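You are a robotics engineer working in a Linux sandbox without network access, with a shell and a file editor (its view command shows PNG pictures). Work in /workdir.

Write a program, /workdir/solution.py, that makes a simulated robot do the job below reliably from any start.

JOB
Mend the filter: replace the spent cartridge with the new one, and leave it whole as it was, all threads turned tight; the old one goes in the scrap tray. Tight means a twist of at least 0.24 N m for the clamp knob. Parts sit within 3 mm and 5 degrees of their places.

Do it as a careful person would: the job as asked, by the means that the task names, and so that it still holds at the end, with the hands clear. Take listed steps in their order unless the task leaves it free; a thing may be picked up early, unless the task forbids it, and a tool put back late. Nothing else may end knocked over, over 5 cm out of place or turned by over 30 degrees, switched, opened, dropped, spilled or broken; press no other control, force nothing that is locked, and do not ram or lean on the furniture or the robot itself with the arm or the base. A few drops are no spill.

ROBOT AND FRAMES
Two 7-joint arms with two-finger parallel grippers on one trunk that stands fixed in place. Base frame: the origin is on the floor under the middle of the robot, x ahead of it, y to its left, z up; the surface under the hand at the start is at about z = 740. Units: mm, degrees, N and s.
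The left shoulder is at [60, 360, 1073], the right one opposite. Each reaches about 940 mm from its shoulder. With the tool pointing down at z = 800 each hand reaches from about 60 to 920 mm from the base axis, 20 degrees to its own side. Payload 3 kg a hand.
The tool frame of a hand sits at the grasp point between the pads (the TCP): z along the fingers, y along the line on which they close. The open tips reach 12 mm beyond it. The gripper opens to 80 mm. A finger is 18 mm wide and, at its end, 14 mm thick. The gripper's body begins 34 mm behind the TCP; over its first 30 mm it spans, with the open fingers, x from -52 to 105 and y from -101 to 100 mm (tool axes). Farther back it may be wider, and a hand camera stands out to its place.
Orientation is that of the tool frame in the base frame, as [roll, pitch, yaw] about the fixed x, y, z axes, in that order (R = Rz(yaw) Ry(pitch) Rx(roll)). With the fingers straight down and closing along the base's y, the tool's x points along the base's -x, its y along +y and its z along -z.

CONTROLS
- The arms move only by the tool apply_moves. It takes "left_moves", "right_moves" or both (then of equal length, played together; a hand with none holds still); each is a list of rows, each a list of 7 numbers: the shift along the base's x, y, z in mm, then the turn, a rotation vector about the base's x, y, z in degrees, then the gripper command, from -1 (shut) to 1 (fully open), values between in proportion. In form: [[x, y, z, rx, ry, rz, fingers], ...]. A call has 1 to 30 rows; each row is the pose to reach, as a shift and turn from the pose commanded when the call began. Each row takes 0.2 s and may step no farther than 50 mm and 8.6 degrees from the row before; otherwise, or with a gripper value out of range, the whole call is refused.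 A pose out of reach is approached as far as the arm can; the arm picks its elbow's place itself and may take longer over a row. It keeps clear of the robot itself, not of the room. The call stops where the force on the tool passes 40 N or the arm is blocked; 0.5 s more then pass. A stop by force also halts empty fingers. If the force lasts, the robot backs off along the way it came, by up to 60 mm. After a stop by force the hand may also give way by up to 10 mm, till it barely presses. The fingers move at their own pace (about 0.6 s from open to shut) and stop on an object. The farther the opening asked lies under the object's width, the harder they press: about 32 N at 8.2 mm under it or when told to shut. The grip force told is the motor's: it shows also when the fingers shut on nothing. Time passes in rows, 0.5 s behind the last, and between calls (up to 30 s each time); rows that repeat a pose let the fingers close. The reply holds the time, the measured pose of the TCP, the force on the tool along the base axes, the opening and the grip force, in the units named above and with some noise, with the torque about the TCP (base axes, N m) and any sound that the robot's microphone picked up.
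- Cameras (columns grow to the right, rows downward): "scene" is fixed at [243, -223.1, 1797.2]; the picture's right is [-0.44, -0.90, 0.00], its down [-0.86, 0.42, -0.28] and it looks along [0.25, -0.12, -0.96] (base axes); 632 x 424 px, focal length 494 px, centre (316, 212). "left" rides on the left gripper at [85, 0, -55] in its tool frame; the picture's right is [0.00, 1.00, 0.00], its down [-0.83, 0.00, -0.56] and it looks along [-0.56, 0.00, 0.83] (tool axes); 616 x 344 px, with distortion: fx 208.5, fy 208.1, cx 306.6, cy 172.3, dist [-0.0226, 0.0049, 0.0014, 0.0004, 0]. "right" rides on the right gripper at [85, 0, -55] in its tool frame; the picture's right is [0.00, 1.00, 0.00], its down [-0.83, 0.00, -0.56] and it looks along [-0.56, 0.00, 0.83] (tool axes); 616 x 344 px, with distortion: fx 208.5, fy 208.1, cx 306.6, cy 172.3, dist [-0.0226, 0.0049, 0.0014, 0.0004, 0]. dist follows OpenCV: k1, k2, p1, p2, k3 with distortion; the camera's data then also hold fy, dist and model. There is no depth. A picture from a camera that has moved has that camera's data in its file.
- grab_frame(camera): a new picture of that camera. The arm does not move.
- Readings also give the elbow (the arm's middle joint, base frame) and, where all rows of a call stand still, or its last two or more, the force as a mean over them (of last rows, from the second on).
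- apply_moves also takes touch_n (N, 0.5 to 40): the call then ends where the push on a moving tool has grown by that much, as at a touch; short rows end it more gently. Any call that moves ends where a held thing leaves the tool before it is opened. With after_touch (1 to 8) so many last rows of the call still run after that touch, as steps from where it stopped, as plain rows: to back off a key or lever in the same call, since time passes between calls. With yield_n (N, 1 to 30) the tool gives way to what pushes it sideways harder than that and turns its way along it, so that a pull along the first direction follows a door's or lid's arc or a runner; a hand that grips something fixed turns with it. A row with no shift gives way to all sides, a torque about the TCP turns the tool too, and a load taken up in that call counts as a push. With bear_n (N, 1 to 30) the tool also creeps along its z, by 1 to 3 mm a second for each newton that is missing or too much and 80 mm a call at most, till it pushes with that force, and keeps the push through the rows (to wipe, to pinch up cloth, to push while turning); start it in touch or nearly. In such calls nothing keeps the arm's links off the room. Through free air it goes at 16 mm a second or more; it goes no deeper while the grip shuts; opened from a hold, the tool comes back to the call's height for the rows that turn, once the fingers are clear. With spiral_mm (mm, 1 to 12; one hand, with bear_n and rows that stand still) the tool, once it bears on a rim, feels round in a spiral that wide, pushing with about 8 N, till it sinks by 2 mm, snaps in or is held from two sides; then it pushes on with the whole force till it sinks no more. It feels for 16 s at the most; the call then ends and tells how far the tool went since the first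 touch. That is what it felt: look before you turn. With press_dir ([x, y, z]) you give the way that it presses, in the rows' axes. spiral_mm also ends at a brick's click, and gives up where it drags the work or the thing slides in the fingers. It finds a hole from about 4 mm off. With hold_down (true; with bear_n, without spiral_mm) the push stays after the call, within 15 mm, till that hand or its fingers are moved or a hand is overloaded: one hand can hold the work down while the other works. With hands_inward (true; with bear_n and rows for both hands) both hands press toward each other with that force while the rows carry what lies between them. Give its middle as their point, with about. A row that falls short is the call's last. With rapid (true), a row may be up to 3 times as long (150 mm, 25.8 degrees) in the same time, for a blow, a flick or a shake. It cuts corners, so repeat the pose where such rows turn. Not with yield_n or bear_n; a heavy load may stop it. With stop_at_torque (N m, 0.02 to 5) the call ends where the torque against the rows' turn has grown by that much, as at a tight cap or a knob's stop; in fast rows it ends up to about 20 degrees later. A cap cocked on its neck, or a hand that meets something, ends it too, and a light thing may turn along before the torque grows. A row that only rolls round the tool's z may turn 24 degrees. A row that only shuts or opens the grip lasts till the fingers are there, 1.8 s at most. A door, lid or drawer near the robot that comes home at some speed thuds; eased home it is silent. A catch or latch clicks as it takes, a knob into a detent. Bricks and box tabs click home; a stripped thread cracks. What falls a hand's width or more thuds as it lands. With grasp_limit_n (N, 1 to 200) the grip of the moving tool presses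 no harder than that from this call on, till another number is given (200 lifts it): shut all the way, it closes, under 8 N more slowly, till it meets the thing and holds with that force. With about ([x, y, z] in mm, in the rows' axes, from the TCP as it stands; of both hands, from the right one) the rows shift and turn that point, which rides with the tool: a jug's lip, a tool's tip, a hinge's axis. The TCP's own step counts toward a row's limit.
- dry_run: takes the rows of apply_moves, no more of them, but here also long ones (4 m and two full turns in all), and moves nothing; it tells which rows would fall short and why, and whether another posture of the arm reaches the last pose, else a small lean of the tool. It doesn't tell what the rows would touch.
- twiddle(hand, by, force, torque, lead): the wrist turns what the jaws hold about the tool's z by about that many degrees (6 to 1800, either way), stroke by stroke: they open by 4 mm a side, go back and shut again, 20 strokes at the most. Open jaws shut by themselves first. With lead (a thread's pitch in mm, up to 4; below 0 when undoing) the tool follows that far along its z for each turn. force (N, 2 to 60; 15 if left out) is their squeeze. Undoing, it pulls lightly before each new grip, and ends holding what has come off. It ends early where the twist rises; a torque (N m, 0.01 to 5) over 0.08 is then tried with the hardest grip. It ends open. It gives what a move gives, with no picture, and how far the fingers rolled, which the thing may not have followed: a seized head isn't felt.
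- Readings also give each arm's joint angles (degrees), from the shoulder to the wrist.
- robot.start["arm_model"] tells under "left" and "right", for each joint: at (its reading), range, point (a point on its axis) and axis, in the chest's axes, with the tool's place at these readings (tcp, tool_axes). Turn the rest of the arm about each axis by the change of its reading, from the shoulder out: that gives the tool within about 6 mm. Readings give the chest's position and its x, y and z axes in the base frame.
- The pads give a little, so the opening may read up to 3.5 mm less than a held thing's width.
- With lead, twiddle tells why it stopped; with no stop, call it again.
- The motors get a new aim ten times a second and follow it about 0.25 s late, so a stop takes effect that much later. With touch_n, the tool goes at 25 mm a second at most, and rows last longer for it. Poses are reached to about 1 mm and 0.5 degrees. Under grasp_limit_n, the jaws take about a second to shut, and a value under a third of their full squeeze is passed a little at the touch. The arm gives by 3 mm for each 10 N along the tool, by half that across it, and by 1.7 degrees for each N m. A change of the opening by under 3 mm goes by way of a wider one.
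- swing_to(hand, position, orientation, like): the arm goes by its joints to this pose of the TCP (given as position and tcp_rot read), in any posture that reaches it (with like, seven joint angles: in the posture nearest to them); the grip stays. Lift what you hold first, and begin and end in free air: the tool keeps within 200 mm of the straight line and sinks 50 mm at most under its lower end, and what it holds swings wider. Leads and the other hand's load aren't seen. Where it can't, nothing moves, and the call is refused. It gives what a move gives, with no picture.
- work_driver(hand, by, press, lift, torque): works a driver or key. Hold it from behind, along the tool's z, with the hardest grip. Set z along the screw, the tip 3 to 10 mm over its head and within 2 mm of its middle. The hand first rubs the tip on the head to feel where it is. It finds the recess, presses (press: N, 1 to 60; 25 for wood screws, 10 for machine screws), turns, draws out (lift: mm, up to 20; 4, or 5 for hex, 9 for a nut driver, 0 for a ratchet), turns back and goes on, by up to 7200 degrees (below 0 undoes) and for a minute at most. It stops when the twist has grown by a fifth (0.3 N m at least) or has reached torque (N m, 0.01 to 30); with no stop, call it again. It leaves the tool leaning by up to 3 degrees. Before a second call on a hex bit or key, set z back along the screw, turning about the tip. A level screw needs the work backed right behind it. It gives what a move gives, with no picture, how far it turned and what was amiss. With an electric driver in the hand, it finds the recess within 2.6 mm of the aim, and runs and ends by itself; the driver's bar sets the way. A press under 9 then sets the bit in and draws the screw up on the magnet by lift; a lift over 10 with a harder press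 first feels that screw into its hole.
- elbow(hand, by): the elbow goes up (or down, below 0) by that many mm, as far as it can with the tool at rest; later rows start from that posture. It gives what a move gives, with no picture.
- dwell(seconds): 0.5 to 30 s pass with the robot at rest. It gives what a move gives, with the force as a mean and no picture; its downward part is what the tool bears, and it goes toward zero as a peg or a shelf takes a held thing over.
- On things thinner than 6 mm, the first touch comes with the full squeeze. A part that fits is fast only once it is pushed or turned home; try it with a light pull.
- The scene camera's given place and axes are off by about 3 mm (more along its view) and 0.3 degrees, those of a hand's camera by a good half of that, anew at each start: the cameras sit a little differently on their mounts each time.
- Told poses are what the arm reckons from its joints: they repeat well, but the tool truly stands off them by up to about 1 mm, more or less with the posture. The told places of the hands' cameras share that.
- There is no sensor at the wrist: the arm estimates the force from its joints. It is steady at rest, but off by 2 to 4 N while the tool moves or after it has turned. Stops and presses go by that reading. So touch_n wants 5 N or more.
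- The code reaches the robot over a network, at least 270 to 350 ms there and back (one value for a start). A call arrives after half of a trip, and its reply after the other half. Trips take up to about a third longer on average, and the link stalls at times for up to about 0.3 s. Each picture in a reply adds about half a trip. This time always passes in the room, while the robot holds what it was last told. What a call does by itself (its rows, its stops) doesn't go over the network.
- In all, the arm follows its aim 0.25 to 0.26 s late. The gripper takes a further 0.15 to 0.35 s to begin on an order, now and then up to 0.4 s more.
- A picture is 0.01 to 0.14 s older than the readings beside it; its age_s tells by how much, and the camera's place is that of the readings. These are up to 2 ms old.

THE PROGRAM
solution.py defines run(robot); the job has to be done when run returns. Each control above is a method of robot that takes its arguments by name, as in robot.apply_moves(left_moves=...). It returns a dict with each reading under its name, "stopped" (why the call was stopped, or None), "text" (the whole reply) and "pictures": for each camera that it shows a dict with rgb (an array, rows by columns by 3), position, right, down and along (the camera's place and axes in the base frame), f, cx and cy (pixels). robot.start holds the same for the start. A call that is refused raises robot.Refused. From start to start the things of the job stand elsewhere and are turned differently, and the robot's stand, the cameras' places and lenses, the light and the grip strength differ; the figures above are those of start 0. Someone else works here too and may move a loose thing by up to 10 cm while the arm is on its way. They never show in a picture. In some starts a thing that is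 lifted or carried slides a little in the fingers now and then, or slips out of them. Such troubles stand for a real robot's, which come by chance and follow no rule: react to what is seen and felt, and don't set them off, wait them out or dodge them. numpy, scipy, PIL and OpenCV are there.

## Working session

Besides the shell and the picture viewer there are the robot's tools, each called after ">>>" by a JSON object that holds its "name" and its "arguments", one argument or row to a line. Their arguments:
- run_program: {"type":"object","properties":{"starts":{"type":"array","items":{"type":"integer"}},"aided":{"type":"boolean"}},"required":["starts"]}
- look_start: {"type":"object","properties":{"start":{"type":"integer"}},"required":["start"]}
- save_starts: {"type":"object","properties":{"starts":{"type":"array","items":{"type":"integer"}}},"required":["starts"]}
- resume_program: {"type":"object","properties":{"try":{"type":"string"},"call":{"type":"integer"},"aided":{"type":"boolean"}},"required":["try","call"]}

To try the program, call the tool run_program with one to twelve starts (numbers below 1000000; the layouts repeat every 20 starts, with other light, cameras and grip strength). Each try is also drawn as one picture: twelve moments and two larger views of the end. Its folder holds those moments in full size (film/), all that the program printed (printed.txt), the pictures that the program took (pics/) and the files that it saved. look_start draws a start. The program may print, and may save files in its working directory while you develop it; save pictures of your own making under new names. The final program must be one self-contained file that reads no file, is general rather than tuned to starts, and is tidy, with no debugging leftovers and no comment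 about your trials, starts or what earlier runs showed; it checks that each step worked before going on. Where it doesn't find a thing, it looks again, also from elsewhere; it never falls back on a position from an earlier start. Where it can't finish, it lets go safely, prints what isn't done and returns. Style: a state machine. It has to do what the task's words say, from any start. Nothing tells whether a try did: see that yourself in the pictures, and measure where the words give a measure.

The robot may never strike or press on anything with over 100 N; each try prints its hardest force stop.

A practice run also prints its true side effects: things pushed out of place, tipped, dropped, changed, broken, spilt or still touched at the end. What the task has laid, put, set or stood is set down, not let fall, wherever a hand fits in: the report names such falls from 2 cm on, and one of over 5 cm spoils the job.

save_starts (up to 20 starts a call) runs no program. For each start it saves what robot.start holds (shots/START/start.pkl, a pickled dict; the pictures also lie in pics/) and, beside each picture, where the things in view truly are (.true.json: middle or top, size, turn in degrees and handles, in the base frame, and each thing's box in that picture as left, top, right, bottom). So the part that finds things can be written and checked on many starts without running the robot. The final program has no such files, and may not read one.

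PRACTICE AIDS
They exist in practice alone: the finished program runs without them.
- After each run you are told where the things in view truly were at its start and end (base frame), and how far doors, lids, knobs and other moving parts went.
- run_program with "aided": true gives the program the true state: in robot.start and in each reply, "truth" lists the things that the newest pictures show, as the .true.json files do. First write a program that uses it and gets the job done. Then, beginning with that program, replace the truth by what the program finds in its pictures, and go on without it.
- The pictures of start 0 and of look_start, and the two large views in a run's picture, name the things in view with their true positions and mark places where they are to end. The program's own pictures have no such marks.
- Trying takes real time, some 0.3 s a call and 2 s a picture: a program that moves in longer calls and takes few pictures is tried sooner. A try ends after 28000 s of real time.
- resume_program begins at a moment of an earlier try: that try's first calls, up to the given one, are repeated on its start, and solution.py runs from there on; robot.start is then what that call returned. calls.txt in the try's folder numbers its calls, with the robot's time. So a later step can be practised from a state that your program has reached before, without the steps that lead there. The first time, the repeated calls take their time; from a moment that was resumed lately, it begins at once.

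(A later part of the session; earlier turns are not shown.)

```bash
cd /workdir && cat src/c_find.py
```

```text
# ---------------------------------------------------------------- finding things

def likeness(view, part, pose, shifts, others=()):
    """From 0 to 1, for each shift of the pose: how well outline and colour agree with the view."""
    angle = np.arange(10) * np.pi / 5
    if abs(pose.axis[2]) > 0.7:
        top = pose.point(part.height * (pose.axis[2] > 0))
        lit = top + 0.7 * part.radius * np.c_[np.cos(angle), np.sin(angle), 0 * angle]
    else:
        lit = pose.point(np.linspace(0.4, 0.85, 10)[:, None] * part.height) + 0.6 * part.radius * UP
    spots = np.r_[lit, pose.point(np.linspace(0.1, 0.7, 10)[:, None] * part.height)]
    pixels = view.project(spots + shifts[:, None])
    seen = view.read(view.clear, pixels)
    shade = view.read(view.colours[part.colour], pixels) * seen
    if shade.sum(1).max() < 3:
        return np.zeros(len(shifts))
    for other, other_pose in others:
        seen *= ~hides(other, other_pose, view.eye, spots)
    colour = ((shade * seen).reshape(-1, 2, 10).sum(2) / np.maximum(seen.reshape(-1, 2, 10).sum(2), 4)).max(1)
    points, _, normals, shown = trace(view, part, pose, others)
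    if colour.max() < 0.35 or shown.sum() < 16:
        return np.zeros(len(shifts))
    support = view.edge_support(view.project(points[shown] + shifts[:, None]), normals[shown])
    return support.sum(1) / (shown.sum() + 4) * np.clip((colour - 0.2) / 0.4, 0, 1)


def agreement(views, part, pose, shifts, others=(), count=2):
    """The mean likeness in the few views that show the part best."""
    return np.sort([likeness(view, part, pose, shifts, others) for view in views], axis=0)[-count:].mean(0)


def filling(view, part, pose):
    """From 0 to 1: how little of the bench shows within the part's outline."""
    points, _, shown = outline(part, pose, view.eye)
    pixels = view.project(0.8 * points[shown] + 0.2 * part.middle(pose))[None]
    return np.maximum(view.read(view.colours[part.colour], pixels), 1 - view.read(view.colours["wood"], pixels)).mean()


def resting_axes(part):
    """The ways in which the part's axis can point after a fall."""
    headings = np.arange(0, 180 if part.bore else 360, 6 if part.height > 50 else 15)
    return [turn(UP * angle) @ turn([0, lean, 0]) @ UP
            for lean in (0, *part.tilts) for angle in (headings if lean % 180 else [0])]


def tiles(around, reach, floor=BENCH):
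    """The middles of the 20 mm squares that cover the floor within reach of a place."""
    steps = lattice(spread(reach + 10, 20), spread(reach + 10, 20), [0.0])
    return at(around, floor) + steps[np.linalg.norm(steps, axis=1) < reach + 20]


def refine(views, part, pose, others=(), doubt=(4.0, 4.0, 0.01)):
    """The pose fitted to the edges, its likeness and how closely it fits; `doubt` is that about x, y and z."""
    def posed(numbers):
        axis = turn(UP * numbers[3]) @ pose.axis
        return Pose(part.middle(pose) + numbers[:3] - axis * part.height / 2, axis)

    numbers, share = fit_edges(lambda n: [(view, part, posed(n), others) for view in views], np.zeros(4), (*doubt, 6))
    fitted = posed(numbers)
    if part.colour == "black":      # its shadow has edges that fit as well
        share *= np.mean([filling(view, part, fitted) for view in views])
    return fitted, agreement(views, part, fitted, np.zeros((1, 3)), others)[0], share


def locate(views, part, ground, axes=(UP,), others=(), earlier=()):
    """The likeliest pose of a part that rests on one of the ground's tiles, and its likeness.

    What the earlier views show as well was there before the part, and doesn't count.
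    """
    distance = np.linalg.norm(ground + UP * part.height - views[0].eye, axis=1).min(initial=np.inf)
    count = int(np.clip(14 * views[0].focal[0] / distance, 6, 20))
    fine = ((np.arange(count) + 0.5) / count - 0.5) * 20
    shifts, found = lattice(fine, fine, [0.0]), defaultdict(list)
    for axis in axes:
        rest = Pose(UP * part.sag(axis) - axis * part.height / 2, axis)
        marks = rest.point(np.array([[0.3], [0.6], [1.0]]) * part.height)
        probes = ground[:, None] + (marks[:, None] + lattice(spread(14, 7), spread(14, 7), [0.0])).reshape(-1, 3)
        shades = [view.read(view.colours[part.colour], view.project(probes)).mean(1) for view in views]
        for tile in ground[np.max(shades, axis=0) > 0.12]:
            scores = agreement(views, part, Pose(tile + rest.foot, axis), shifts, others, count=3)
            found[round(tilt(axis))].append((Pose(tile + rest.foot + shifts[scores.argmax()], axis), scores.max()))
    fitted = []
    for alike in found.values():
        fresh = (pose for pose, score in sorted(alike, key=lambda f: -f[1])
                 if score > 0.1 and not (earlier and agreement(earlier, part, pose, shifts / 2).max() > score / 2))
        fitted += [refine(views, part, pose, others) for pose in islice(fresh, 5)]
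    if not fitted:
        return None, 0.0
    place = part.middle(max(fitted, key=lambda f: f[1])[0])
    rivals = [f for f in fitted if np.linalg.norm(part.middle(f[0]) - place) < 20]
    return max(rivals, key=lambda f: f[1] * f[2] ** 2)[:2]


def locate_held(view, part, gripped, first_view):
    """The pose of a held part in the tool's axes, or None; in the first view it was as gripped.

    The pads centre it, so it can only have slid along them or swung between them.
    """
    pivot, long = min(-gripped.foot @ gripped.axis, part.height - 4), part.height > 50
    doubt = (0.5, 3, 2, 0.3, 0.3) if long else (0.2, 3, 0.4, 0.3, 0.2)

    def in_tool(numbers):
        axis = turn([numbers[4], numbers[2], 0.0]) @ gripped.axis
        return Pose(gripped.point(pivot) + [numbers[0], numbers[3], numbers[1]] - pivot * axis, axis)

    def fitted(seen, guess):
        return fit_edges(lambda n: [(seen, part, in_tool(n).carried(*seen.hand[:2]), ())], guess, doubt)

    before, _ = fitted(first_view, np.zeros(5))
    _, pixels, normals, shown = trace(view, part, in_tool(before).carried(*view.hand[:2]))
    (then, clear), (now, still) = (seen.nearest_edges(pixels[shown], normals[shown], 2.0) for seen in (first_view, view))
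    if np.sum(clear * (still > 0.5) * (abs(now - then) < 0.7)) > 0.7 * clear.sum():
        return gripped
    slides, found = lattice(spread(12, 1), [0.0], np.arange(-6.0, 17.0)), []
    for swing in spread(24, 1.5 if long else 4):
        points, _, normals, shown = trace(view, part, in_tool(before + [0, 0, swing, 0, 0]).carried(*view.hand[:2]))
        pixels = view.project(points[shown] + (slides @ view.hand[1].T)[:, None])
        oddness = np.sqrt(np.abs(slides[:, 0]) + np.maximum(-slides[:, 2], 0) + abs(swing) / 3)
        scores = view.edge_support(pixels, normals[shown]).sum(1) / max(shown.sum(), 1)
        scores -= (0.05 if long else 0.15) * oddness
        found.append((scores.max(), [*slides[scores.argmax(), ::2], swing, 0, 0]))
    after, share = fitted(view, before + max(found)[1])
    return in_tool(after - before) if share > 0.25 else None


def plan_view(view, cells, height, others):
    """Pixels of a grid of places at one height, and which of them the view shows."""
    points = np.dstack([cells, np.full(cells.shape[:2], height)])
    pixels = view.project(points)
    seen = view.read(view.clear, pixels) > 0.99
    for part, pose in others:
        for nudge in lattice([-4, 4], [-4, 4], [0]):
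            seen &= ~hides(part, Pose(pose.foot + nudge, pose.axis), view.eye, points.reshape(-1, 3)).reshape(seen.shape)
    return pixels, seen


def grid(around, reach, step):
    xs, ys = around[0] + spread(reach[0], step), around[1] + spread(reach[1], step)
    return lattice(xs, ys).reshape(len(xs), len(ys), 2)


def in_rectangle(places, angle, size):
    return (np.abs(places @ turn(UP * angle)[:2, :2]) <= size / 2).all(-1)


def locate_tray(views, around, reach, others, known=None):
    """Middle and heading of the red tray, or None; a known pose stands unless another fits clearly better."""
    cells = grid(around, (reach + 90, reach + 90), 3)
    votes, counts = np.zeros((2, *cells.shape[:2]), np.float32)
    for view in views:
        pixels, seen = plan_view(view, cells, TRAY_RIM - 5, others)
        votes += seen * (2 * view.read(view.colours["red"], pixels) - 1)
        counts += seen
    votes /= np.maximum(counts, 1)
    best, tray = 0.4, None
    if known and votes[in_rectangle(cells - known[0], known[1], TRAY_SIZE)].mean() > 0.25:
        best, tray = votes[in_rectangle(cells - known[0], known[1], TRAY_SIZE)].mean() + 0.15, known
    for angle in range(0, 180, 5):
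        shape = in_rectangle(grid((0, 0), (93, 93), 3), angle, TRAY_SIZE).astype(np.float32)
        cover = cv2.filter2D(votes, -1, shape / shape.sum(), borderType=cv2.BORDER_CONSTANT)
        if cover.max() > best:
            best, tray = cover.max(), (cells[cover > cover.max() - 0.01].mean(0), angle)
    return tray


class BenchMap:
    """Where the bench is bare, and how high the things on the rest of it may be.

    Small things count as low, large ones rise backward like the leaflets, and a wall stands on the right.
    """
    STEP = 4.0
    LOW = BENCH + 30.0

    def __init__(self, views, rod, tray, others):
        self.cells = grid(rod, (360, 520), self.STEP)
        votes, counts = np.zeros((2, *self.cells.shape[:2]))
        for view in views:
            pixels, seen = plan_view(view, self.cells, BENCH, others)
            smooth = view.slopes[..., 0] + view.slopes[..., 2] < 2.0
            votes += seen * view.read(view.colours["wood"] * smooth, pixels)
            counts += seen
        covered = (self.away(rod) < 80) | in_rectangle(self.cells - tray[0], tray[1], TRAY_SIZE + 50)
        for part, pose in others:
            covered |= self.away(pose.foot) < part.radius + 15
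        wood = ndimage.binary_opening(votes > 0.5 * counts, iterations=2)
        known = ndimage.binary_propagation(covered, mask=wood | covered)
        bare = ndimage.binary_closing(wood & known, iterations=2)
        self.room = ndimage.distance_transform_edt(bare) * self.STEP

        rows = np.arange(len(bare))[:, None]
        wall_side = np.cumsum(bare.any(0)) == 0
        off_edge = (rows < np.median(bare.argmax(0)[bare.any(0)]) + 2) & ~bare & ~wall_side
        unknown = ndimage.binary_opening(~(bare | covered | off_edge))
        inside = ndimage.distance_transform_edt(unknown) * self.STEP
        behind = (rows - np.maximum.accumulate(rows * ~unknown)) * self.STEP
        heights = np.where(wall_side, 330 * (inside > 24), np.minimum(1.5 * behind, 6 * inside) * (behind > 35))
        heights = np.maximum(BENCH + np.minimum(heights, 330), self.LOW)
        keep = unknown & (inside < np.where(wall_side, 50, 130))
        keep[1::2] = keep[:, 1::2] = False
        self.posts = np.c_[self.cells[keep], heights[keep]]
        base = self.cells[(votes < 0.8) & (self.away(rod) < 70)]
        self.base = np.c_[base, np.full(len(base), BENCH + HOUSING.seat)]
        self.top = (inside < 20) & ~off_edge & (self.away(rod) > 50)

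    def away(self, place):
        return np.linalg.norm(self.cells - place[:2], axis=-1)

    def read(self, layer, places):
        return ndimage.map_coordinates(layer, ((places[:, :2] - self.cells[0, 0]) / self.STEP).T, order=0)

    def block(self, place):
        """Note that a place which looked bare is not."""
        self.room = np.minimum(self.room, self.away(place))
```

```bash
cd /workdir && cat src/d_arm.py src/dd_room.py
```

```text
# ---------------------------------------------------------------- the arm

class Dropped(Exception):
    """The held part has left the fingers."""


class Stuck(Exception):
    """The job cannot go on."""


class Arm:
    """One arm, moved to absolute poses; `aim` is the pose last commanded."""

    def __init__(self, robot, side):
        self.robot, self.side, self.reply = robot, side, robot.start
        self.shoulder = np.array([60.0, 360.0 if side == "left" else -360.0])
        self.lose_aim()
        self.opening, self.squeeze = 80.0, 200
        self.load, self.width = None, 0.0
        self.mount_error = np.zeros(5)
        camera = robot.start["pictures"][side]
        self.mount = self.axes.T @ (camera["position"] - self.place), camera_axes(camera) @ self.axes

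    def reading(self, name):
        return np.array(self.reply[f"{self.side}_{name}"], float)

    @property
    def place(self):
        return self.reading("position")

    @property
    def axes(self):
        return Rotation.from_euler("xyz", self.reading("tcp_rot"), degrees=True).as_matrix()

    @property
    def gap(self):
        return float(self.reading("finger_gap"))

    @property
    def wrist(self):
        return self.reading("joint angles")[6]

    def bearing(self, place):
        return heading(place[:2] - self.shoulder)

    def elbow_strays(self, place, least_y):
        """Whether the shoulder is turned so that the elbow would swing out beyond a y on the way to a place."""
        swivel, bearing = np.radians([self.reading("joint angles")[0], self.bearing(place)])
        forward = np.linalg.norm(place[:2] - self.shoulder) - place[2] / 2 + 70
        elbow_y = self.shoulder[1] + forward * np.sin(swivel) + 82 * np.sin(bearing - swivel)
        return elbow_y < least_y or abs(np.degrees(swivel) - self.bearing(self.aim) / 2) > 45

    def lose_aim(self):
        """After a stop the aim is known only roughly; the readings of the next free moves refine it."""
        self.aim, self.aim_axes, self.fixes = self.place, self.axes, np.zeros(3)

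    def call(self, control, **arguments):
        self.reply = getattr(self.robot, control)(**arguments)
        if self.load and self.gap < self.width - 6:
            self.lose_aim()
            raise Dropped
        return self.reply["stopped"]

    def play(self, rows, **options):
        moves = [[*map(float, row), self.opening / 40 - 1] for row in rows]
        return self.call("apply_moves", **{f"{self.side}_moves": moves}, **options)

    def shift(self, way, spin=np.zeros(3), step=45.0, swing=8.3, **options):
        """Shift and turn the tool along a straight line; True unless something stopped it."""
        count = max(np.linalg.norm(way) / step, np.linalg.norm(spin) / swing, 0.1)
        if options:
            shares = np.linspace(0, 1, int(np.ceil(count)) + 1)
        else:
            shares = (1 - np.cos(np.linspace(0, np.pi, int(np.ceil(count * np.pi / 2)) + 1))) / 2
        for first in range(0, len(shares) - 1, 30):
            rows = np.outer(shares[first + 1:first + 31] - shares[first], np.r_[way, spin])
            stopped = self.play(rows, **options)
            if stopped and "row's line" in stopped and not np.any(spin):
                self.aim = self.aim + unit(way) * (unit(way) @ (self.place - self.aim))
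                self.fixes[way != 0] = 0
            elif stopped:
                self.lose_aim()
            if stopped:
                return False
            self.aim, self.aim_axes = self.aim + rows[-1, :3], turn(rows[-1, 3:]) @ self.aim_axes
        return True

    def move(self, place, axes=None, step=45.0, **options):
        """Go to a pose through free air, rolling whichever way keeps the wrist within its range."""
        axes = self.aim_axes if axes is None else axes
        spin = Rotation.from_matrix(axes @ self.aim_axes.T).as_rotvec(degrees=True)
        wrist = self.wrist - spin[2] + self.bearing(place) - self.bearing(self.aim)
        if abs(spin[2]) > 60 and not -195 < wrist < 125:
            spin -= 360 * unit(spin)
        if max(np.linalg.norm(place - self.aim), np.linalg.norm(spin) / 3) < 0.1:
            return True
        if not self.shift(place - self.aim, spin, step, **options):
            return False
        if np.linalg.norm(self.place - self.aim) > 8:
            self.aim, self.fixes = self.place, np.zeros(3)
            return False
        self.fixes = np.minimum(self.fixes + 1, 8)
        lag = Rotation.from_matrix(self.axes @ self.aim_axes.T).as_rotvec(degrees=True)
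        self.aim, self.aim_axes = self.aim + (self.place - self.aim) / self.fixes, turn(lag / self.fixes[0]) @ self.aim_axes
        return True

    def square_shoulder(self):
        """Turn the shoulder to face ahead, with the tool where it is."""
        joints = self.reading("joint angles")
        joints[[0, 2, 4]] = 0.0, self.bearing(self.aim), 0.0
        with suppress(self.robot.Refused):
            self.call("swing_to", hand=self.side, position=self.place.tolist(),
                      orientation=self.reading("tcp_rot").tolist(), like=joints.tolist())
            self.lose_aim()

    def creep(self, place):
        """Go slowly to a place among other things; True unless the tool touched one."""
        return self.move(place, step=5.0, touch_n=12.0)

    def reaches(self, place, axes):
        """Whether the tool can turn to the given axes where it is, and then go to the place."""
        spin = Rotation.from_matrix(axes @ self.aim_axes.T).as_rotvec(degrees=True)
        rows = [[*map(float, np.r_[share * (place - self.aim), spin]), self.opening / 40 - 1] for share in (0, 1)]
        return "fall short" not in self.robot.dry_run(**{f"{self.side}_moves": rows})["text"]

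    def feel(self, rise, step=2.0, force=6.0):
        """Go up or down by `rise`; True if the tool met something on the way."""
        return not self.shift(UP * rise, step=step, touch_n=force)

    def roll(self, angle, rise=0.0, **options):
        """Turn the upright tool anticlockwise, seen from above."""
        return self.shift(UP * rise, UP * angle, swing=23.0, grasp_limit_n=self.squeeze, **options)

    def fingers(self, opening, squeeze=200):
        self.opening, self.squeeze = opening, squeeze
        self.play(np.zeros((1, 6)), grasp_limit_n=squeeze)

    def look(self):
        return self.view(self.robot.grab_frame(camera=self.side))

    def view(self, reply):
        picture = reply["pictures"][self.side]
        axes = camera_axes(picture).T @ self.mount[1]
        return View(picture, (picture["position"] - axes @ self.mount[0], axes, self.gap)).remounted(self.mount_error)



# ---------------------------------------------------------------- room for the hand

LEANS = (-32, -16, 0, 16, 32, 50)   # beyond these the gripper's body would meet the bench
CRAMPED, AMPLE = 6.0, 25.0


def setting_lean(in_hand, lean):
    """The lean at which to set down a part that was gripped at `lean`.

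    That is one which stands it up, or lays it down from its head, and else the same.
    """
    best = np.clip(np.degrees(np.arctan2(in_hand.axis[0], -in_hand.axis[2])), LEANS[0], LEANS[-1])
    before, after = (tilt(downward(0, angle) @ in_hand.axis) for angle in (lean, best))
    return best if after < 15 or before - after > 70 else lean


@dataclass
class Stance:
    """A pose of the hand at a part, with the room that it has there."""
    place: np.ndarray
    yaw: float
    lean: float
    room: float
    righting: bool = False      # a fallen part that is gripped so can be stood up

    @property
    def axes(self):
        return downward(self.yaw, self.lean)

    def resembles(self, other):
        return np.linalg.norm(self.place - other.place) < 10 and np.linalg.norm(self.axes - other.axes) < 0.5


class Clutter:
    """All that the hand must miss as it handles a part: posts, as rows of x, y and top height."""

    def __init__(self, arm, bench, part, known_posts, small_things):
        self.arm, self.bench, self.part, self.known_posts = arm, bench, part, known_posts
        posts = np.r_[known_posts, bench.posts[small_things | (bench.posts[:, 2] > bench.LOW)]]
        points = (posts[:, None] - np.outer(np.arange(0, 340, 20), UP)).reshape(-1, 3)
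        self.points = points[points[:, 2] > BENCH]
        half = part.opening / 2
        self.boxes = np.array([((-10, -half - 15, -10), (10, half + 15, 12)),     # finger tips
                               ((-12, -half - 28, -34), (12, half + 28, -10)),    # finger shanks
                               ((-30, -102, -115), (30, 102, -34)),               # palm
                               ((-52, -22, -115), (105, 22, -42)),                # camera and its bracket
                               ((-46, -46, -155), (72, 72, -115)),                # flange
                               ((-55, -55, -290), (55, 55, -155))])               # wrist

    def room(self, place, axes):
        """The hand's distance from everything, up to what is ample; along the fingers less will do."""
        points = (self.points - place) @ axes
        points = points[(np.abs(points[:, :2]) < 130).all(1), None]
        x, y, z = np.maximum(np.maximum(self.boxes[:, 0] - points, points - self.boxes[:, 1]), 0).T
        return np.min(np.maximum(np.hypot(x, y), 2.5 * z), initial=AMPLE)

    def floor_room(self, places):
        """How far the bench is bare round each of the places."""
        gaps = np.linalg.norm(places[:, None, :2] - self.known_posts[:, :2], axis=-1)
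        return np.minimum(self.bench.read(self.bench.room, places), gaps.min(1))

    def yaws(self, place, first, step):
        """The yaws, in steps from a given one, that are within the wrist's range at a place."""
        return [yaw for yaw in first + spread(360, step) if -112 < yaw - self.arm.bearing(place) < 200]

    def stance(self, place, yaw, lean):
        """A stance with its room. Pointing away from the shoulder swings the elbow out, so that counts as cramped."""
        axes = downward(yaw, lean)
        strained = axes[:2, 2] @ unit(place[:2] - self.arm.shoulder) > 0.25
        return Stance(place, yaw, lean, min(self.room(place, axes), CRAMPED if strained else AMPLE))

    def stances(self, point, in_tool=np.zeros(3), lean=0.0, liked=0.0):
        """Stances that bring a point of the tool to a given point: the roomiest near the liked yaw first."""
        found = [self.stance(point - downward(yaw, lean) @ in_tool, yaw, lean) for yaw in self.yaws(point, liked, 15)]
        return sorted(found, key=lambda stance: 0.06 * abs(stance.yaw - liked) - stance.room - 4 * min(stance.room, 5))

    def rescues(self, pose):
        """Stances for gripping the part however it rests: first those that can right it, last the cramped ones."""
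        part, found = self.part, []
        step = 15 if abs(pose.axis[2]) > 0.98 else 180 if part.height > 50 else 90
        heights = (part.waist, part.height / 2, part.height - part.waist) if step == 180 else (part.waist,)
        for yaw, lean, height in product(self.yaws(pose.foot, heading(pose.axis), step), LEANS, heights):
            axes = downward(yaw, lean)
            place = pose.point(height) - 5 * axes[:, 2]
            place[2] = max(place[2], part.lowest(pose) + 19)
            in_hand = pose.held(place, axes)
            if part.lowest(in_hand) > -32:
                found.append(self.stance(place, yaw, lean))
                found[-1].righting = abs(setting_lean(in_hand, lean) - lean) > 10
        return sorted((stance for stance in found if stance.room > 2),
                      key=lambda s: (s.room <= CRAMPED, not s.righting, 0.1 * abs(s.lean) - s.room))

    def settings(self, spot, in_hand, lean):
        """Stances in which a part gripped at `lean` rests on a spot; if it lies, their room is also that to right it."""
        lean = setting_lean(in_hand, lean)
        axis = downward(0, lean) @ in_hand.axis
        found = self.stances(spot + UP * self.part.sag(axis), self.part.middle(in_hand), lean)
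        if tilt(axis) > 30:
            for stance in found:
                pose = in_hand.carried(stance.place, stance.axes)
                ends = pose.point(np.array([[0.1], [0.9]]) * self.part.height)
                stance.room = min(stance.room, self.floor_room(ends).min() - self.part.radius - 4)
                rescues = stance.room > 2 and self.rescues(pose)
                stance.room = min(stance.room, rescues[0].room if rescues and rescues[0].righting else 0.0)
            found.sort(key=lambda stance: -stance.room)
        return found
```

```bash
cd /workdir && sed -n 1,320p src/e_job.py
```

```text
# ---------------------------------------------------------------- the job

PLAN = ((KNOB, "bench"), (HOUSING, "bench"), (DISC, "bench"), (SPENT, "tray"),
        (NEW, "rod"), (DISC, "rod"), (HOUSING, "rod"), (KNOB, "rod"))
CLEAR_HEIGHT = BENCH + 205.0
WALL_ROOM = 250.0   # how far to the right of the filter hand and elbow are still well clear of the wall
STROKE = 252.0
TIGHT = 0.4     # N m; well over the 0.24 that is asked


class Job:
    """The state machine: each state is a method that returns the next one."""

    def __init__(self, robot):
        self.arm, self.idle_arm = Arm(robot, "right"), Arm(robot, "left")
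        self.plan = list(PLAN)
        self.detour = False     # the part goes to a free place first, to be gripped anew
        self.stack = [SPENT, DISC, HOUSING, KNOB]
        self.threaded = True
        self.poses = {}         # of the parts that are not on the rod
        self.yaw = 0.0          # of the hand as it last travelled
        self.yaws = {}          # of the hand as it set each part down
        self.in_hand = None     # pose of the held part in the tool's axes
        self.as_gripped = None  # that pose as the part was lifted, with a view of it
        self.gripping = None    # the stance in which the part is taken
        self.misses = []        # the stances in which a grip has failed
        self.spot = None        # where the part is to be set down
        self.rod = self.tray = self.bench = self.surveys = None
        self.setbacks = Counter()
        self.failures = 0

    # ---- what is known

    @property
    def part(self):
        return self.plan[0][0]

    @property
    def goal(self):
        return "bench" if self.detour else self.plan[0][1]

    def seated(self, part):
        return Pose(at(self.rod, KNOB_REST if part == KNOB and not self.threaded else BENCH + part.seat), UP)

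    def held_pose(self):
        return self.in_hand.carried(self.arm.place, self.arm.axes)

    def others(self, part=None):
        """Every part but the given one, with its pose."""
        known = {**{fitted: self.seated(fitted) for fitted in self.stack}, **self.poses}
        if self.arm.load:
            known[self.arm.load] = self.held_pose()
        return [(other, pose) for other, pose in known.items() if other != part]

    def in_tray(self, places):
        return in_rectangle(places[..., :2] - self.tray[0], self.tray[1], TRAY_SIZE)

    def ground(self, around, reach):
        """Tiles of the bench and the tray's floor near a place."""
        places = tiles(around, reach)
        places[self.in_tray(places), 2] = TRAY_FLOOR
        return places[self.in_tray(places) | self.bench.read(self.bench.top, places) | (reach < 30)]

    def setback(self, what, limit=4):
        """Count a step that did not work, and give up when it keeps failing."""
        print(what)
        self.setbacks[what] += 1
        if self.setbacks[what] > limit:
            raise Stuck(what)

    # ---- choosing places

    def clutter(self, small_things=True):
        """All that is in the way as the next part is handled."""
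        circle = np.array([[np.cos(a), np.sin(a), 0.0] for a in np.arange(12) * np.pi / 6])
        rim = lattice(np.linspace(-0.5, 0.5, 13), np.linspace(-0.5, 0.5, 9)) * TRAY_SIZE
        rim = self.tray[0] + rim[(np.abs(rim) > TRAY_SIZE / 2 - 1).any(1)] @ turn(UP * self.tray[1])[:2, :2].T
        posts = [self.bench.base, np.c_[rim, np.full(len(rim), TRAY_RIM)], at(self.rod, ROD_TOP) + 5 * circle]
        for (other, pose), share in product(self.others(self.part), (0, 0.33, 0.67, 1)):
            bulge = UP * other.radius * np.hypot(*pose.axis[:2])
            posts.append(pose.point(share * other.height) + bulge + other.radius * circle)
        if SPENT in self.stack and self.arm.load:
            posts.append(at(self.tray[0], TRAY_FLOOR + SPENT.height) + 35 * circle)
        return Clutter(self.arm, self.bench, self.part, np.concatenate(posts), small_things)

    def settings(self):
        return self.clutter().settings(self.spot, self.in_hand, self.gripping.lean)

    def free_spot(self):
        """A bare place on the bench where the hand can set its part down and fetch it again."""
        part, clutter = self.part, self.clutter()
        cells = self.bench.cells[::4, ::4].reshape(-1, 2)
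        room, reach = clutter.floor_room(cells), np.linalg.norm(cells - self.arm.shoulder, axis=1)
        fit = np.flatnonzero((room > part.radius + 10) & (reach > 330) & (reach < 760) & ~self.in_tray(cells))
        crowding = sum(np.maximum(150 - np.linalg.norm(cells - pose.foot[:2], axis=1), 0) * other.height
                       for other, pose in self.poses.items())
        merit = (np.minimum(room, 90) - 0.003 * crowding - 0.2 * np.linalg.norm(cells - self.rod, axis=1)
                 - 0.2 * np.maximum(self.rod[0] - 50 - cells[:, 0], 0)
                 - 0.5 * np.maximum(420 - reach, 0) - 0.5 * np.maximum(reach - 700, 0))
        best, spot = -np.inf, None
        for i in fit[np.argsort(-merit[fit])]:
            if merit[i] + 4 * AMPLE <= best:
                break
            hand_room = clutter.settings(at(cells[i], BENCH), self.in_hand, self.gripping.lean)[0].room
            if hand_room > 5 and merit[i] + 4 * hand_room > best:
                best, spot = merit[i] + 4 * hand_room, at(cells[i], BENCH)
        if spot is None:
            raise Stuck(f"there is no free place for the {part.name}")
        return spot

    # ---- moving

    def go(self, place, axes=None):
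        while not self.arm.move(place, axes):
            self.setback("the arm was stopped in free air", limit=2)
            self.arm.shift(UP * 20)

    def clear_height(self):
        """The height of the TCP at which hand and load pass over everything."""
        if not self.arm.load:
            return CLEAR_HEIGHT + 12
        return CLEAR_HEIGHT + np.linalg.norm(self.in_hand.foot) + self.part.radius * np.hypot(*self.in_hand.axis[:2])

    def over_filter(self, place):
        return np.linalg.norm(place[:2] - self.rod) < 25

    def in_open(self, xy):
        """The nearest place at which the hand can turn clear of wall, leaflet and robot."""
        return np.clip(xy[:2], (310, self.rod[1] - WALL_ROOM), self.rod + (60, 300))

    def travel(self, xy, yaw=0.0, height=0.0):
        """Rise clear of everything, right the hand, and cross to the open place nearest the given one.

        The yaw is followed only so far as the wrist is sure to reach it. A load is not turned over the filter.
        """
        clear, leaning = self.clear_height(), tilt(-self.arm.aim_axes[:, 2]) > 10
        if self.arm.aim[2] < clear - 5:
            self.go(at(self.arm.aim, clear + 40 * leaning))
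        self.go(at(self.in_open(self.arm.aim), self.arm.aim[2]))
        if leaning:
            self.go(self.arm.aim, downward(self.yaw))
        place = at(self.in_open(xy), max(clear, height))
        if self.arm.elbow_strays(place, self.rod[1] - WALL_ROOM):
            self.go(at(self.arm.aim, max(self.arm.aim[2], clear + 40)))
            self.arm.square_shoulder()
        self.yaw = np.clip(yaw, self.arm.bearing(place) - 75, self.arm.bearing(place) + 155)
        if self.arm.load and np.linalg.norm(downward(self.yaw) - self.arm.aim_axes) > 0.5:
            if self.over_filter(self.arm.aim):
                self.go(place)
            elif self.over_filter(place):
                self.go(self.arm.aim, downward(self.yaw))
        self.go(place, downward(self.yaw))

    def hover(self, stances):
        """Bring the hand high over the first of the stances that the arm reaches; returns that one."""
        for stance in stances:
            leaning = abs(stance.lean) > 10
            self.travel(stance.place, stance.yaw, self.clear_height() + 40 * leaning)
            if (self.yaw == stance.yaw and not leaning) or self.arm.reaches(stance.place, stance.axes):
                self.go(self.arm.aim, stance.axes)
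                self.go(at(stance.place, self.arm.aim[2]))
                return stance
        raise Stuck(f"the hand has no room to handle the {self.part.name}")

    def bring_foot(self, place):
        """Move the held part's foot to a place, with the part upright."""
        axes = Rotation.align_vectors([UP], [downward() @ self.in_hand.axis])[0].as_matrix() @ downward()
        self.go(place - axes @ self.in_hand.foot, axes)

    def let_go(self):
        self.arm.load = None
        self.arm.fingers(self.part.opening)

    # ---- looking

    def look_over(self, xy, height=0.0):
        self.travel(xy, height=height)
        return self.arm.look()

    def wide_views(self):
        """Pictures from high over several places near the filter."""
        for offset in ((-115, 160), (-115, -110), (-20, 30), (-170, 30), (-100, 280)):
            yield self.look_over(self.rod + offset, BENCH + 390)

    def confirm(self, view, part, pose):
        """Note the exact pose of a part if the view shows it about as given; True if it does."""
        pose, score = locate([view], part, self.ground(part.middle(pose), 0), [pose.axis], self.others(part))
        if score > 0.35:
            self.poses[part] = pose
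        return score > 0.35

    def examine(self, part, around):
        """Look at a place from three sides and note how the part rests there; True if it is there."""
        views = [self.look_over(around[:2] + offset) for offset in ((-50, 0), (40, 130), (40, -130))]
        pose, score = locate(views, part, self.ground(around, 25), resting_axes(part), self.others(part), self.surveys)
        if score > 0.5:
            self.poses[part] = pose
        return score > 0.5

    def search(self, part, origin, view):
        """Find a part that has left a place, and may have fallen over."""
        self.poses.pop(part, None)
        ground = self.ground(origin, 450)
        for view in chain([view], self.wide_views()):
            pose, score = locate([view], part, ground, resting_axes(part), self.others(part), self.surveys)
            if score < 0.35:
                continue
            if self.examine(part, part.middle(pose)):
                pose = self.poses[part]
                if part.bore and tilt(pose.axis) > 45 and pose.axis[:2] @ (part.middle(pose) - origin)[:2] < 0:
                    self.poses[part] = Pose(pose.point(part.height), -pose.axis)
                return
            ground = ground[np.linalg.norm((ground - part.middle(pose))[:, :2], axis=1) > 30]
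        raise Stuck(f"the {part.name} is not to be seen")

    def follow_parts(self, view):
        """Note the new places of free parts that the view shows to have been moved."""
        for part, pose in list(self.poses.items()):
            in_sight = trace(view, part, pose, self.others(part))[3].sum() / outline(part, pose, view.eye)[2].sum()
            if in_sight > 0.8 and not self.confirm(view, part, pose):
                pose, score = locate([view], part, self.ground(pose.foot, 130), others=self.others(part))
                if score > 0.5:
                    self.poses[part] = pose

    def follow_tray(self, view):
        """Note where the tray now is, looking from elsewhere if need be; True unless it is plainly where it was."""
        before = self.tray[0]
        for tries, view in enumerate(chain([view], self.wide_views())):
            tray = locate_tray([view], before, 150, self.others(), self.tray)
            if tray:
                self.tray = tray
                return tries > 0 or np.linalg.norm(tray[0] - before) > 12
        raise Stuck("the scrap tray is not to be seen")

    def measure_hold(self):
        """Look how the held part sits in the fingers now; returns the view."""
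        view = self.arm.look()
        self.in_hand = locate_held(view, self.part, *self.as_gripped) or self.in_hand
        return view

    def seat_error(self, part):
        """Look from over the rod how far the part stands off its seat; infinity if it isn't seen near there."""
        seat = self.seated(part)
        pose, score, _ = refine([self.look_over(self.rod)], part, seat, doubt=(0.2, 0.2, 3.0))
        return abs(pose.foot[2] - seat.foot[2]) if score > 0.4 else np.inf

    # ---- states: finding one's way about

    def find_filter(self):
        """Park the left arm and find the filter."""
        views = [arm.view(arm.reply) for arm in (self.arm, self.idle_arm)]
        if not all(self.idle_arm.move(at(xy, BENCH + 470)) for xy in (self.idle_arm.aim, (340, 470))):
            raise Stuck("the left arm cannot be parked")
        self.rod = self.arm.shoulder + (480, 100)
        for view in chain(views, self.wide_views()):
            pose, score = locate([view], CLOSED, tiles(self.rod, 350, BENCH + CLOSED.seat))
            if score > 0.58:
                self.rod = pose.foot[:2]
                return self.survey
        raise Stuck("the filter is not to be seen")

    def survey(self):
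        """Find the new cartridge and the tray, and map the bench."""
        views = []
        for view in self.wide_views():
            views.append(view)
            pose, score = locate([view], CLOSED, tiles(self.rod, 30, BENCH + CLOSED.seat))
            if score > 0.5:
                self.rod = pose.foot[:2]
            self.tray = locate_tray(views, self.rod, 350, self.others())
            if self.tray and len(views) > 1:
                pose, score = locate(views, NEW, tiles(self.rod, 400), others=self.others())
                if score > 0.58:
                    self.poses[NEW] = pose
                    self.surveys = views
                    return self.calibrate
        raise Stuck("the new cartridge or the scrap tray is not to be seen")

    def calibrate(self):
        """Look at the filter from all round, for the rod's axis and the camera's true seat."""
        views, sightings = [], []
        for yaw, height in ((0, 260), (150, 215), (40, 215), (-80, 215)):
            self.go(at(self.rod, BENCH + height))
            self.arm.roll(self.arm.wrist + yaw)
            views.append(self.arm.look())
            pose, score = locate(views[-1:], CLOSED, tiles(self.rod, 10, BENCH + CLOSED.seat))
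            if score < 0.35:
                self.setback("the filter is not clear in the picture", limit=2)
                return self.calibrate
            sightings.append(pose.foot[:2])
        rows = np.concatenate([np.c_[np.eye(2), -view.hand[1][:2, :2]] for view in views])
        rough = np.linalg.lstsq(rows, np.concatenate(sightings), rcond=None)[0]

        def model(numbers):
            axis = turn([*numbers[7:], 0.0]) @ UP
            pose = Pose(at(numbers, ROD_TOP) - axis * (ROD_TOP - BENCH - CLOSED.seat), axis)
            return [(view.remounted(numbers[2:7]), CLOSED, pose, ()) for view in views]

        numbers, share = fit_edges(model, [*rough, 0, 0, 0, 0, 0], (3, 3, 2, 2, 1.5, 0.7, 0.7, 0.15, 0.15),
                                   (4.0, 3.0, 2.0, 2.0, 1.5, 1.5))
        if share < 0.35:
            self.setback("the filter is not clear in the picture", limit=2)
            return self.calibrate
        self.rod, self.arm.mount_error = numbers[:2], numbers[2:7]
        self.surveys = [view.remounted(self.arm.mount_error) for view in self.surveys + views]
        self.bench = BenchMap(self.surveys, self.rod, self.tray, self.others())
        for view in self.surveys:
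            view.blot(self.poses[NEW].foot + lattice([-28, 28], [-28, 28], [0, NEW.height]))
        return self.take

    # ---- states: taking a part

    def take(self):
        """Open the fingers for the next part and choose how to come at it."""
        self.arm.opening, self.detour = self.part.opening, False
        return self.approach_stack if self.part in self.stack else self.approach

    def approach_stack(self):
```

```bash
cd /workdir && sed -n 320,620p src/e_job.py
```

```text
    def approach_stack(self):
        """Bring the open fingers just over the top part on the rod."""
        place = self.seated(self.part).point(self.part.grip)
        self.gripping = self.hover([Stance(place, yaw=0.0, lean=0.0, room=np.inf)])
        self.go(at(place, max(place[2] + 20, ROD_TOP - 10)))
        return self.grip

    def approach(self):
        """Bring the open fingers just over a part that stands free, watching that nothing is moved."""
        part, pose = self.part, self.poses[self.part]
        stances = self.clutter().stances(pose.point(part.grip), liked=self.yaws.get(part, 0.0))
        if tilt(pose.axis) > 10 or stances[0].room < 2:
            return self.lean_in
        first = self.hover(stance for stance in stances if stance.room >= 2)
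        for height in (45.0, 20.0):
            view = self.arm.look()
            if not self.confirm(view, part, self.poses[part]):
                self.setback(f"the {part.name} is not where it was")
                self.search(part, pose.foot, view)
                return self.take
            if height > 30:
                self.follow_parts(view)
            place = self.poses[part].point(part.grip)
            self.gripping = replace(first, place=place, room=self.clutter().room(place, first.axes))
            if (np.linalg.norm(place - first.place) > 15 or self.gripping.room < first.room / 3
                    or not self.arm.creep(place + UP * (max(part.height - part.grip, 0) + height))):
                self.setback(f"things near the {part.name} have moved", limit=6)
                return self.take
        return self.grip

    def lean_in(self):
        """Bring the open fingers over a part that has fallen or is hemmed in, to take it to a free place."""
        self.setback(f"the {self.part.name} cannot be taken from above", limit=8)
        self.detour, pose = True, self.poses[self.part]
        self.gripping = self.hover(
            stance for small_things in (True, False) for stance in self.clutter(small_things).rescues(pose)
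            if not any(stance.resembles(missed) for missed in self.misses))
        return self.grip if self.arm.creep(self.gripping.place + UP * 30) else self.look_again

    def grip(self):
        """Feel down round the part and close the fingers on it."""
        part, place = self.part, self.gripping.place
        if self.arm.feel(place[2] - self.arm.aim[2], step=4.0, force=7.0) and self.arm.place[2] > place[2] + 2:
            return self.look_again
        self.arm.fingers(0)
        self.in_hand = self.poses.get(part, self.seated(part)).held(at(place, self.arm.place[2]), self.gripping.axes)
        self.arm.width = self.arm.gap + 0.8
        least = min(part.height, 2 * part.radius) - 2 if self.detour else 2 * part.radius
        if not least - 3 < self.arm.width < 2 * part.radius + 3:
            self.arm.fingers(part.opening)
            return self.look_again
        return self.unscrew if part == KNOB and self.threaded else self.lift

    def look_again(self):
        """After a grip that failed, find out anew how things stand."""
        part = self.part
        self.setback(f"the fingers did not get hold of the {part.name}")
        self.misses.append(self.gripping)
        if part in self.poses:
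            origin = self.poses[part].foot
            view = self.look_over(origin, BENCH + 300)
            self.follow_tray(view)
            self.search(part, origin, view)
            self.follow_parts(view)
        return self.take

    def unscrew(self):
        """Undo the knob stroke by stroke till a light pull lifts it."""
        for _ in range(14):
            self.arm.fingers(2 * KNOB.radius + 11)
            self.arm.roll(self.arm.wrist - 88)
            self.arm.fingers(0)
            height = self.arm.aim[2] + PITCH * STROKE / 360
            self.arm.roll(STROKE, PITCH * STROKE / 360)
            if not self.arm.feel(4.0, step=1.5):
                self.threaded = False
                return self.lift
            self.go(at(self.rod, height))
        raise Stuck("the clamp knob does not come off")

    def lift(self):
        """Note how the gripped part looks in the fingers; from the rod, take it straight up."""
        part = self.arm.load = self.part
        self.as_gripped = self.in_hand, self.arm.look()
        self.poses.pop(part, None)
        if part in self.stack:
            self.stack.remove(part)
            if not self.arm.move(at(self.arm.aim, self.clear_height()), step=20.0):
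                raise Stuck(f"the {part.name} does not come off the rod")
        return self.carry

    # ---- states: putting it somewhere

    def carry(self):
        return {"rod": self.fit, "bench": self.carry_to_bench, "tray": self.carry_to_tray}[self.goal]

    def carry_to_bench(self):
        """Carry the held part over a free place, and see that the place is still free."""
        self.spot = self.free_spot()
        planned = self.settings()[0]
        self.travel(planned.place, planned.yaw)
        view = self.measure_hold()
        self.tray = locate_tray([view], self.tray[0], 120, self.others(), self.tray) or self.tray
        self.follow_parts(view)
        if self.in_tray(self.spot) or self.settings()[0].room < min(planned.room, 15) - 3:
            return self.change_spot
        return self.set_down

    def carry_to_tray(self):
        """Carry the held part over the middle of the tray."""
        self.spot = at(self.tray[0], TRAY_FLOOR)
        planned = self.settings()[0]
        self.travel(planned.place, planned.yaw)
        view = self.measure_hold()
        self.follow_tray(view)
        self.follow_parts(view)
        return self.set_down if np.linalg.norm(self.tray[0] - self.spot[:2]) < 12 else self.change_spot

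    def set_down(self):
        """Lower the held part till it rests, and let go."""
        part, stance = self.part, self.hover(self.settings())
        if (not self.arm.creep(stance.place + UP * 45) or self.goal == "tray" and self.follow_tray(self.arm.look())
                or not self.arm.creep(stance.place + UP * 10)):
            return self.change_spot
        self.arm.feel(-15.0)
        if abs(self.arm.place[2] - stance.place[2]) > 4:
            self.measure_hold()
        if part.lowest(self.held_pose()) > self.spot[2] + (8 if self.detour else 4):
            return self.change_spot
        self.let_go()
        self.poses[part], self.yaws[part] = Pose(self.spot, UP), stance.yaw
        return self.check_standing

    def change_spot(self):
        """Give up a place that the held part did not come down to."""
        self.setback(f"the place for the {self.part.name} is no longer free")
        self.bench.block(self.spot)
        return self.carry

    def check_standing(self):
        """See that the part stands where it was set down."""
        part = self.part
        if self.detour:
            self.search(part, self.held_pose().foot, self.look_over(self.spot))
            return self.withdraw if self.failures else self.take
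        self.go(self.arm.aim + UP * 70)
        view = self.arm.look()
        if not self.confirm(view, part, self.poses[part]):
            self.search(part, self.spot, view)
        return self.next_step

    def fit(self):
        """Lower the held part over the rod onto its seat."""
        part, rest = self.part, self.seated(self.part).foot[2]
        self.travel(self.rod)
        height = ROD_TOP + 6
        for attempt in range(6):
            self.measure_hold()
            self.bring_foot(at(self.rod, height))
            for stop, step, force in ((ROD_TOP - 4, 1.5, 6.0), (rest + 12, 4.0, 9.0), (rest - 4, 2.0, 7.0)):
                if height > stop + 2 and self.arm.feel(stop - height, step, force):
                    break
                height = min(height, stop)
            if self.held_pose().foot[2] > rest + 1.8 and attempt % 2:
                self.arm.play(np.zeros((3, 6)), bear_n=6, spiral_mm=4)
                self.arm.lose_aim()
                self.arm.feel(rest - 4 - self.held_pose().foot[2], 3.0, force=8.0)
            if self.held_pose().foot[2] < rest + 1.8:
                self.let_go()
                self.stack.append(part)
                return self.start_thread if part == KNOB else self.check_seat
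            print(f"the {part.name} caught on its way down")
            self.arm.shift(UP * 5)
            height = self.held_pose().foot[2]
        self.setback(f"the {part.name} does not go onto the rod", limit=2)
        self.detour = True
        return self.carry

    def check_seat(self):
        """See that the fitted part sits in its place."""
        if self.seat_error(self.part) > 3:
            self.setback(f"the {self.part.name} is not on its seat", limit=2)
            return self.take
        return self.next_step

    # ---- states: screwing the knob on

    def stroke_on(self, press=0.0):
        """One clockwise stroke on the knob with a light grip."""
        self.arm.fingers(2 * KNOB.radius + 11)
        self.arm.roll(self.arm.wrist + STROKE - 88)
        self.arm.fingers(0, squeeze=14)
        if not self.arm.roll(-STROKE, -PITCH * STROKE / 360 - press):
            self.setback("a stroke on the clamp knob was stopped")

    def start_thread(self):
        """Turn the knob that rests on the rod till a light pull no longer lifts it."""
        self.go(self.seated(KNOB).point(KNOB.grip), downward())
        self.stroke_on(press=0.8)
        self.stroke_on()
        height = self.arm.aim[2]
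        self.arm.fingers(0)
        self.threaded = self.arm.feel(4.0, step=1.5)
        self.go(at(self.rod, height))
        if self.threaded:
            return self.run_down
        self.let_go()
        self.setback("the clamp knob has not taken the thread", limit=3)
        return self.start_thread

    def run_down(self):
        """Spin the knob down to just over the housing."""
        while self.arm.aim[2] > self.seated(KNOB).point(KNOB.grip)[2]:
            self.stroke_on()
        return self.tighten

    def twist(self):
        """Turn the knob on; returns how far the fingers rolled before it was tight, infinity if it never was."""
        self.arm.fingers(2 * KNOB.radius + 11)
        self.arm.roll(self.arm.wrist + 60)
        self.go(self.seated(KNOB).point(KNOB.grip))
        stopped = self.arm.call("twiddle", hand=self.arm.side, by=720, force=30, torque=TIGHT, lead=PITCH)
        self.arm.lose_aim()
        return self.arm.reply["fingers rolled"] if "torque" in (stopped or "") else np.inf

    def tighten(self):
        """Turn the knob till a fresh twist finds it tight at once, and see that it is home."""
        if self.twist() > 120:
            self.setback("tightening the clamp knob", limit=6)
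            return self.tighten
        self.let_go()
        if self.seat_error(KNOB) > 1.5:
            self.setback("the clamp knob is tight but not home", limit=1)
            return self.take
        return self.next_step

    # ---- states: going on, recovering, ending

    def next_step(self):
        self.plan.pop(0)
        return self.take if self.plan else self.check_tray

    def check_tray(self):
        """See that the spent cartridge is still in the tray."""
        view = self.look_over(self.tray[0], BENCH + 300)
        self.follow_tray(view)
        self.follow_parts(view)
        if not self.in_tray(SPENT.middle(self.poses[SPENT])):
            self.plan.append((SPENT, "tray"))
            self.setback("the spent cartridge is not in the scrap tray", limit=2)
            return self.take
        print("done")
        return self.withdraw

    def recover(self):
        """Find the part that has left the fingers."""
        part, origin = self.part, self.held_pose().foot
        self.let_go()
        self.setback(f"the {part.name} slipped out of the fingers")
        if self.over_filter(origin) and self.seat_error(part) < 3:
            self.stack.append(part)
        else:
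            self.search(part, origin, self.look_over(origin, BENCH + 300))
        return self.withdraw if self.failures else self.take

    def give_up(self, reason):
        """Say what is left undone; returns the state that ends the job safely."""
        self.failures += 1
        print("cannot go on:", reason)
        if self.failures == 1:
            print("not done:", "; ".join(f"{part.name} to the {goal}" for part, goal in self.plan) or "the last check")
            if self.arm.load:
                self.detour = True
                return self.carry
        return self.withdraw if self.failures < 3 else None

    def withdraw(self):
        """Lower anything still held till it rests, open the fingers and take the hand clear."""
        if self.arm.load:
            self.arm.feel(BENCH + 12 - self.arm.aim[2], step=4.0)
            self.let_go()
        self.arm.fingers(max(self.arm.opening, KNOB.opening))
        self.travel(self.arm.aim, height=BENCH + 350)

    def run(self):
        state = self.find_filter
        while state:
            try:
                state = state()
            except Dropped:
                state = self.recover
            except (Stuck, self.arm.robot.Refused, cv2.error, ValueError, LookupError) as reason:
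                state = self.give_up(reason)


def run(robot):
    Job(robot).run()
```

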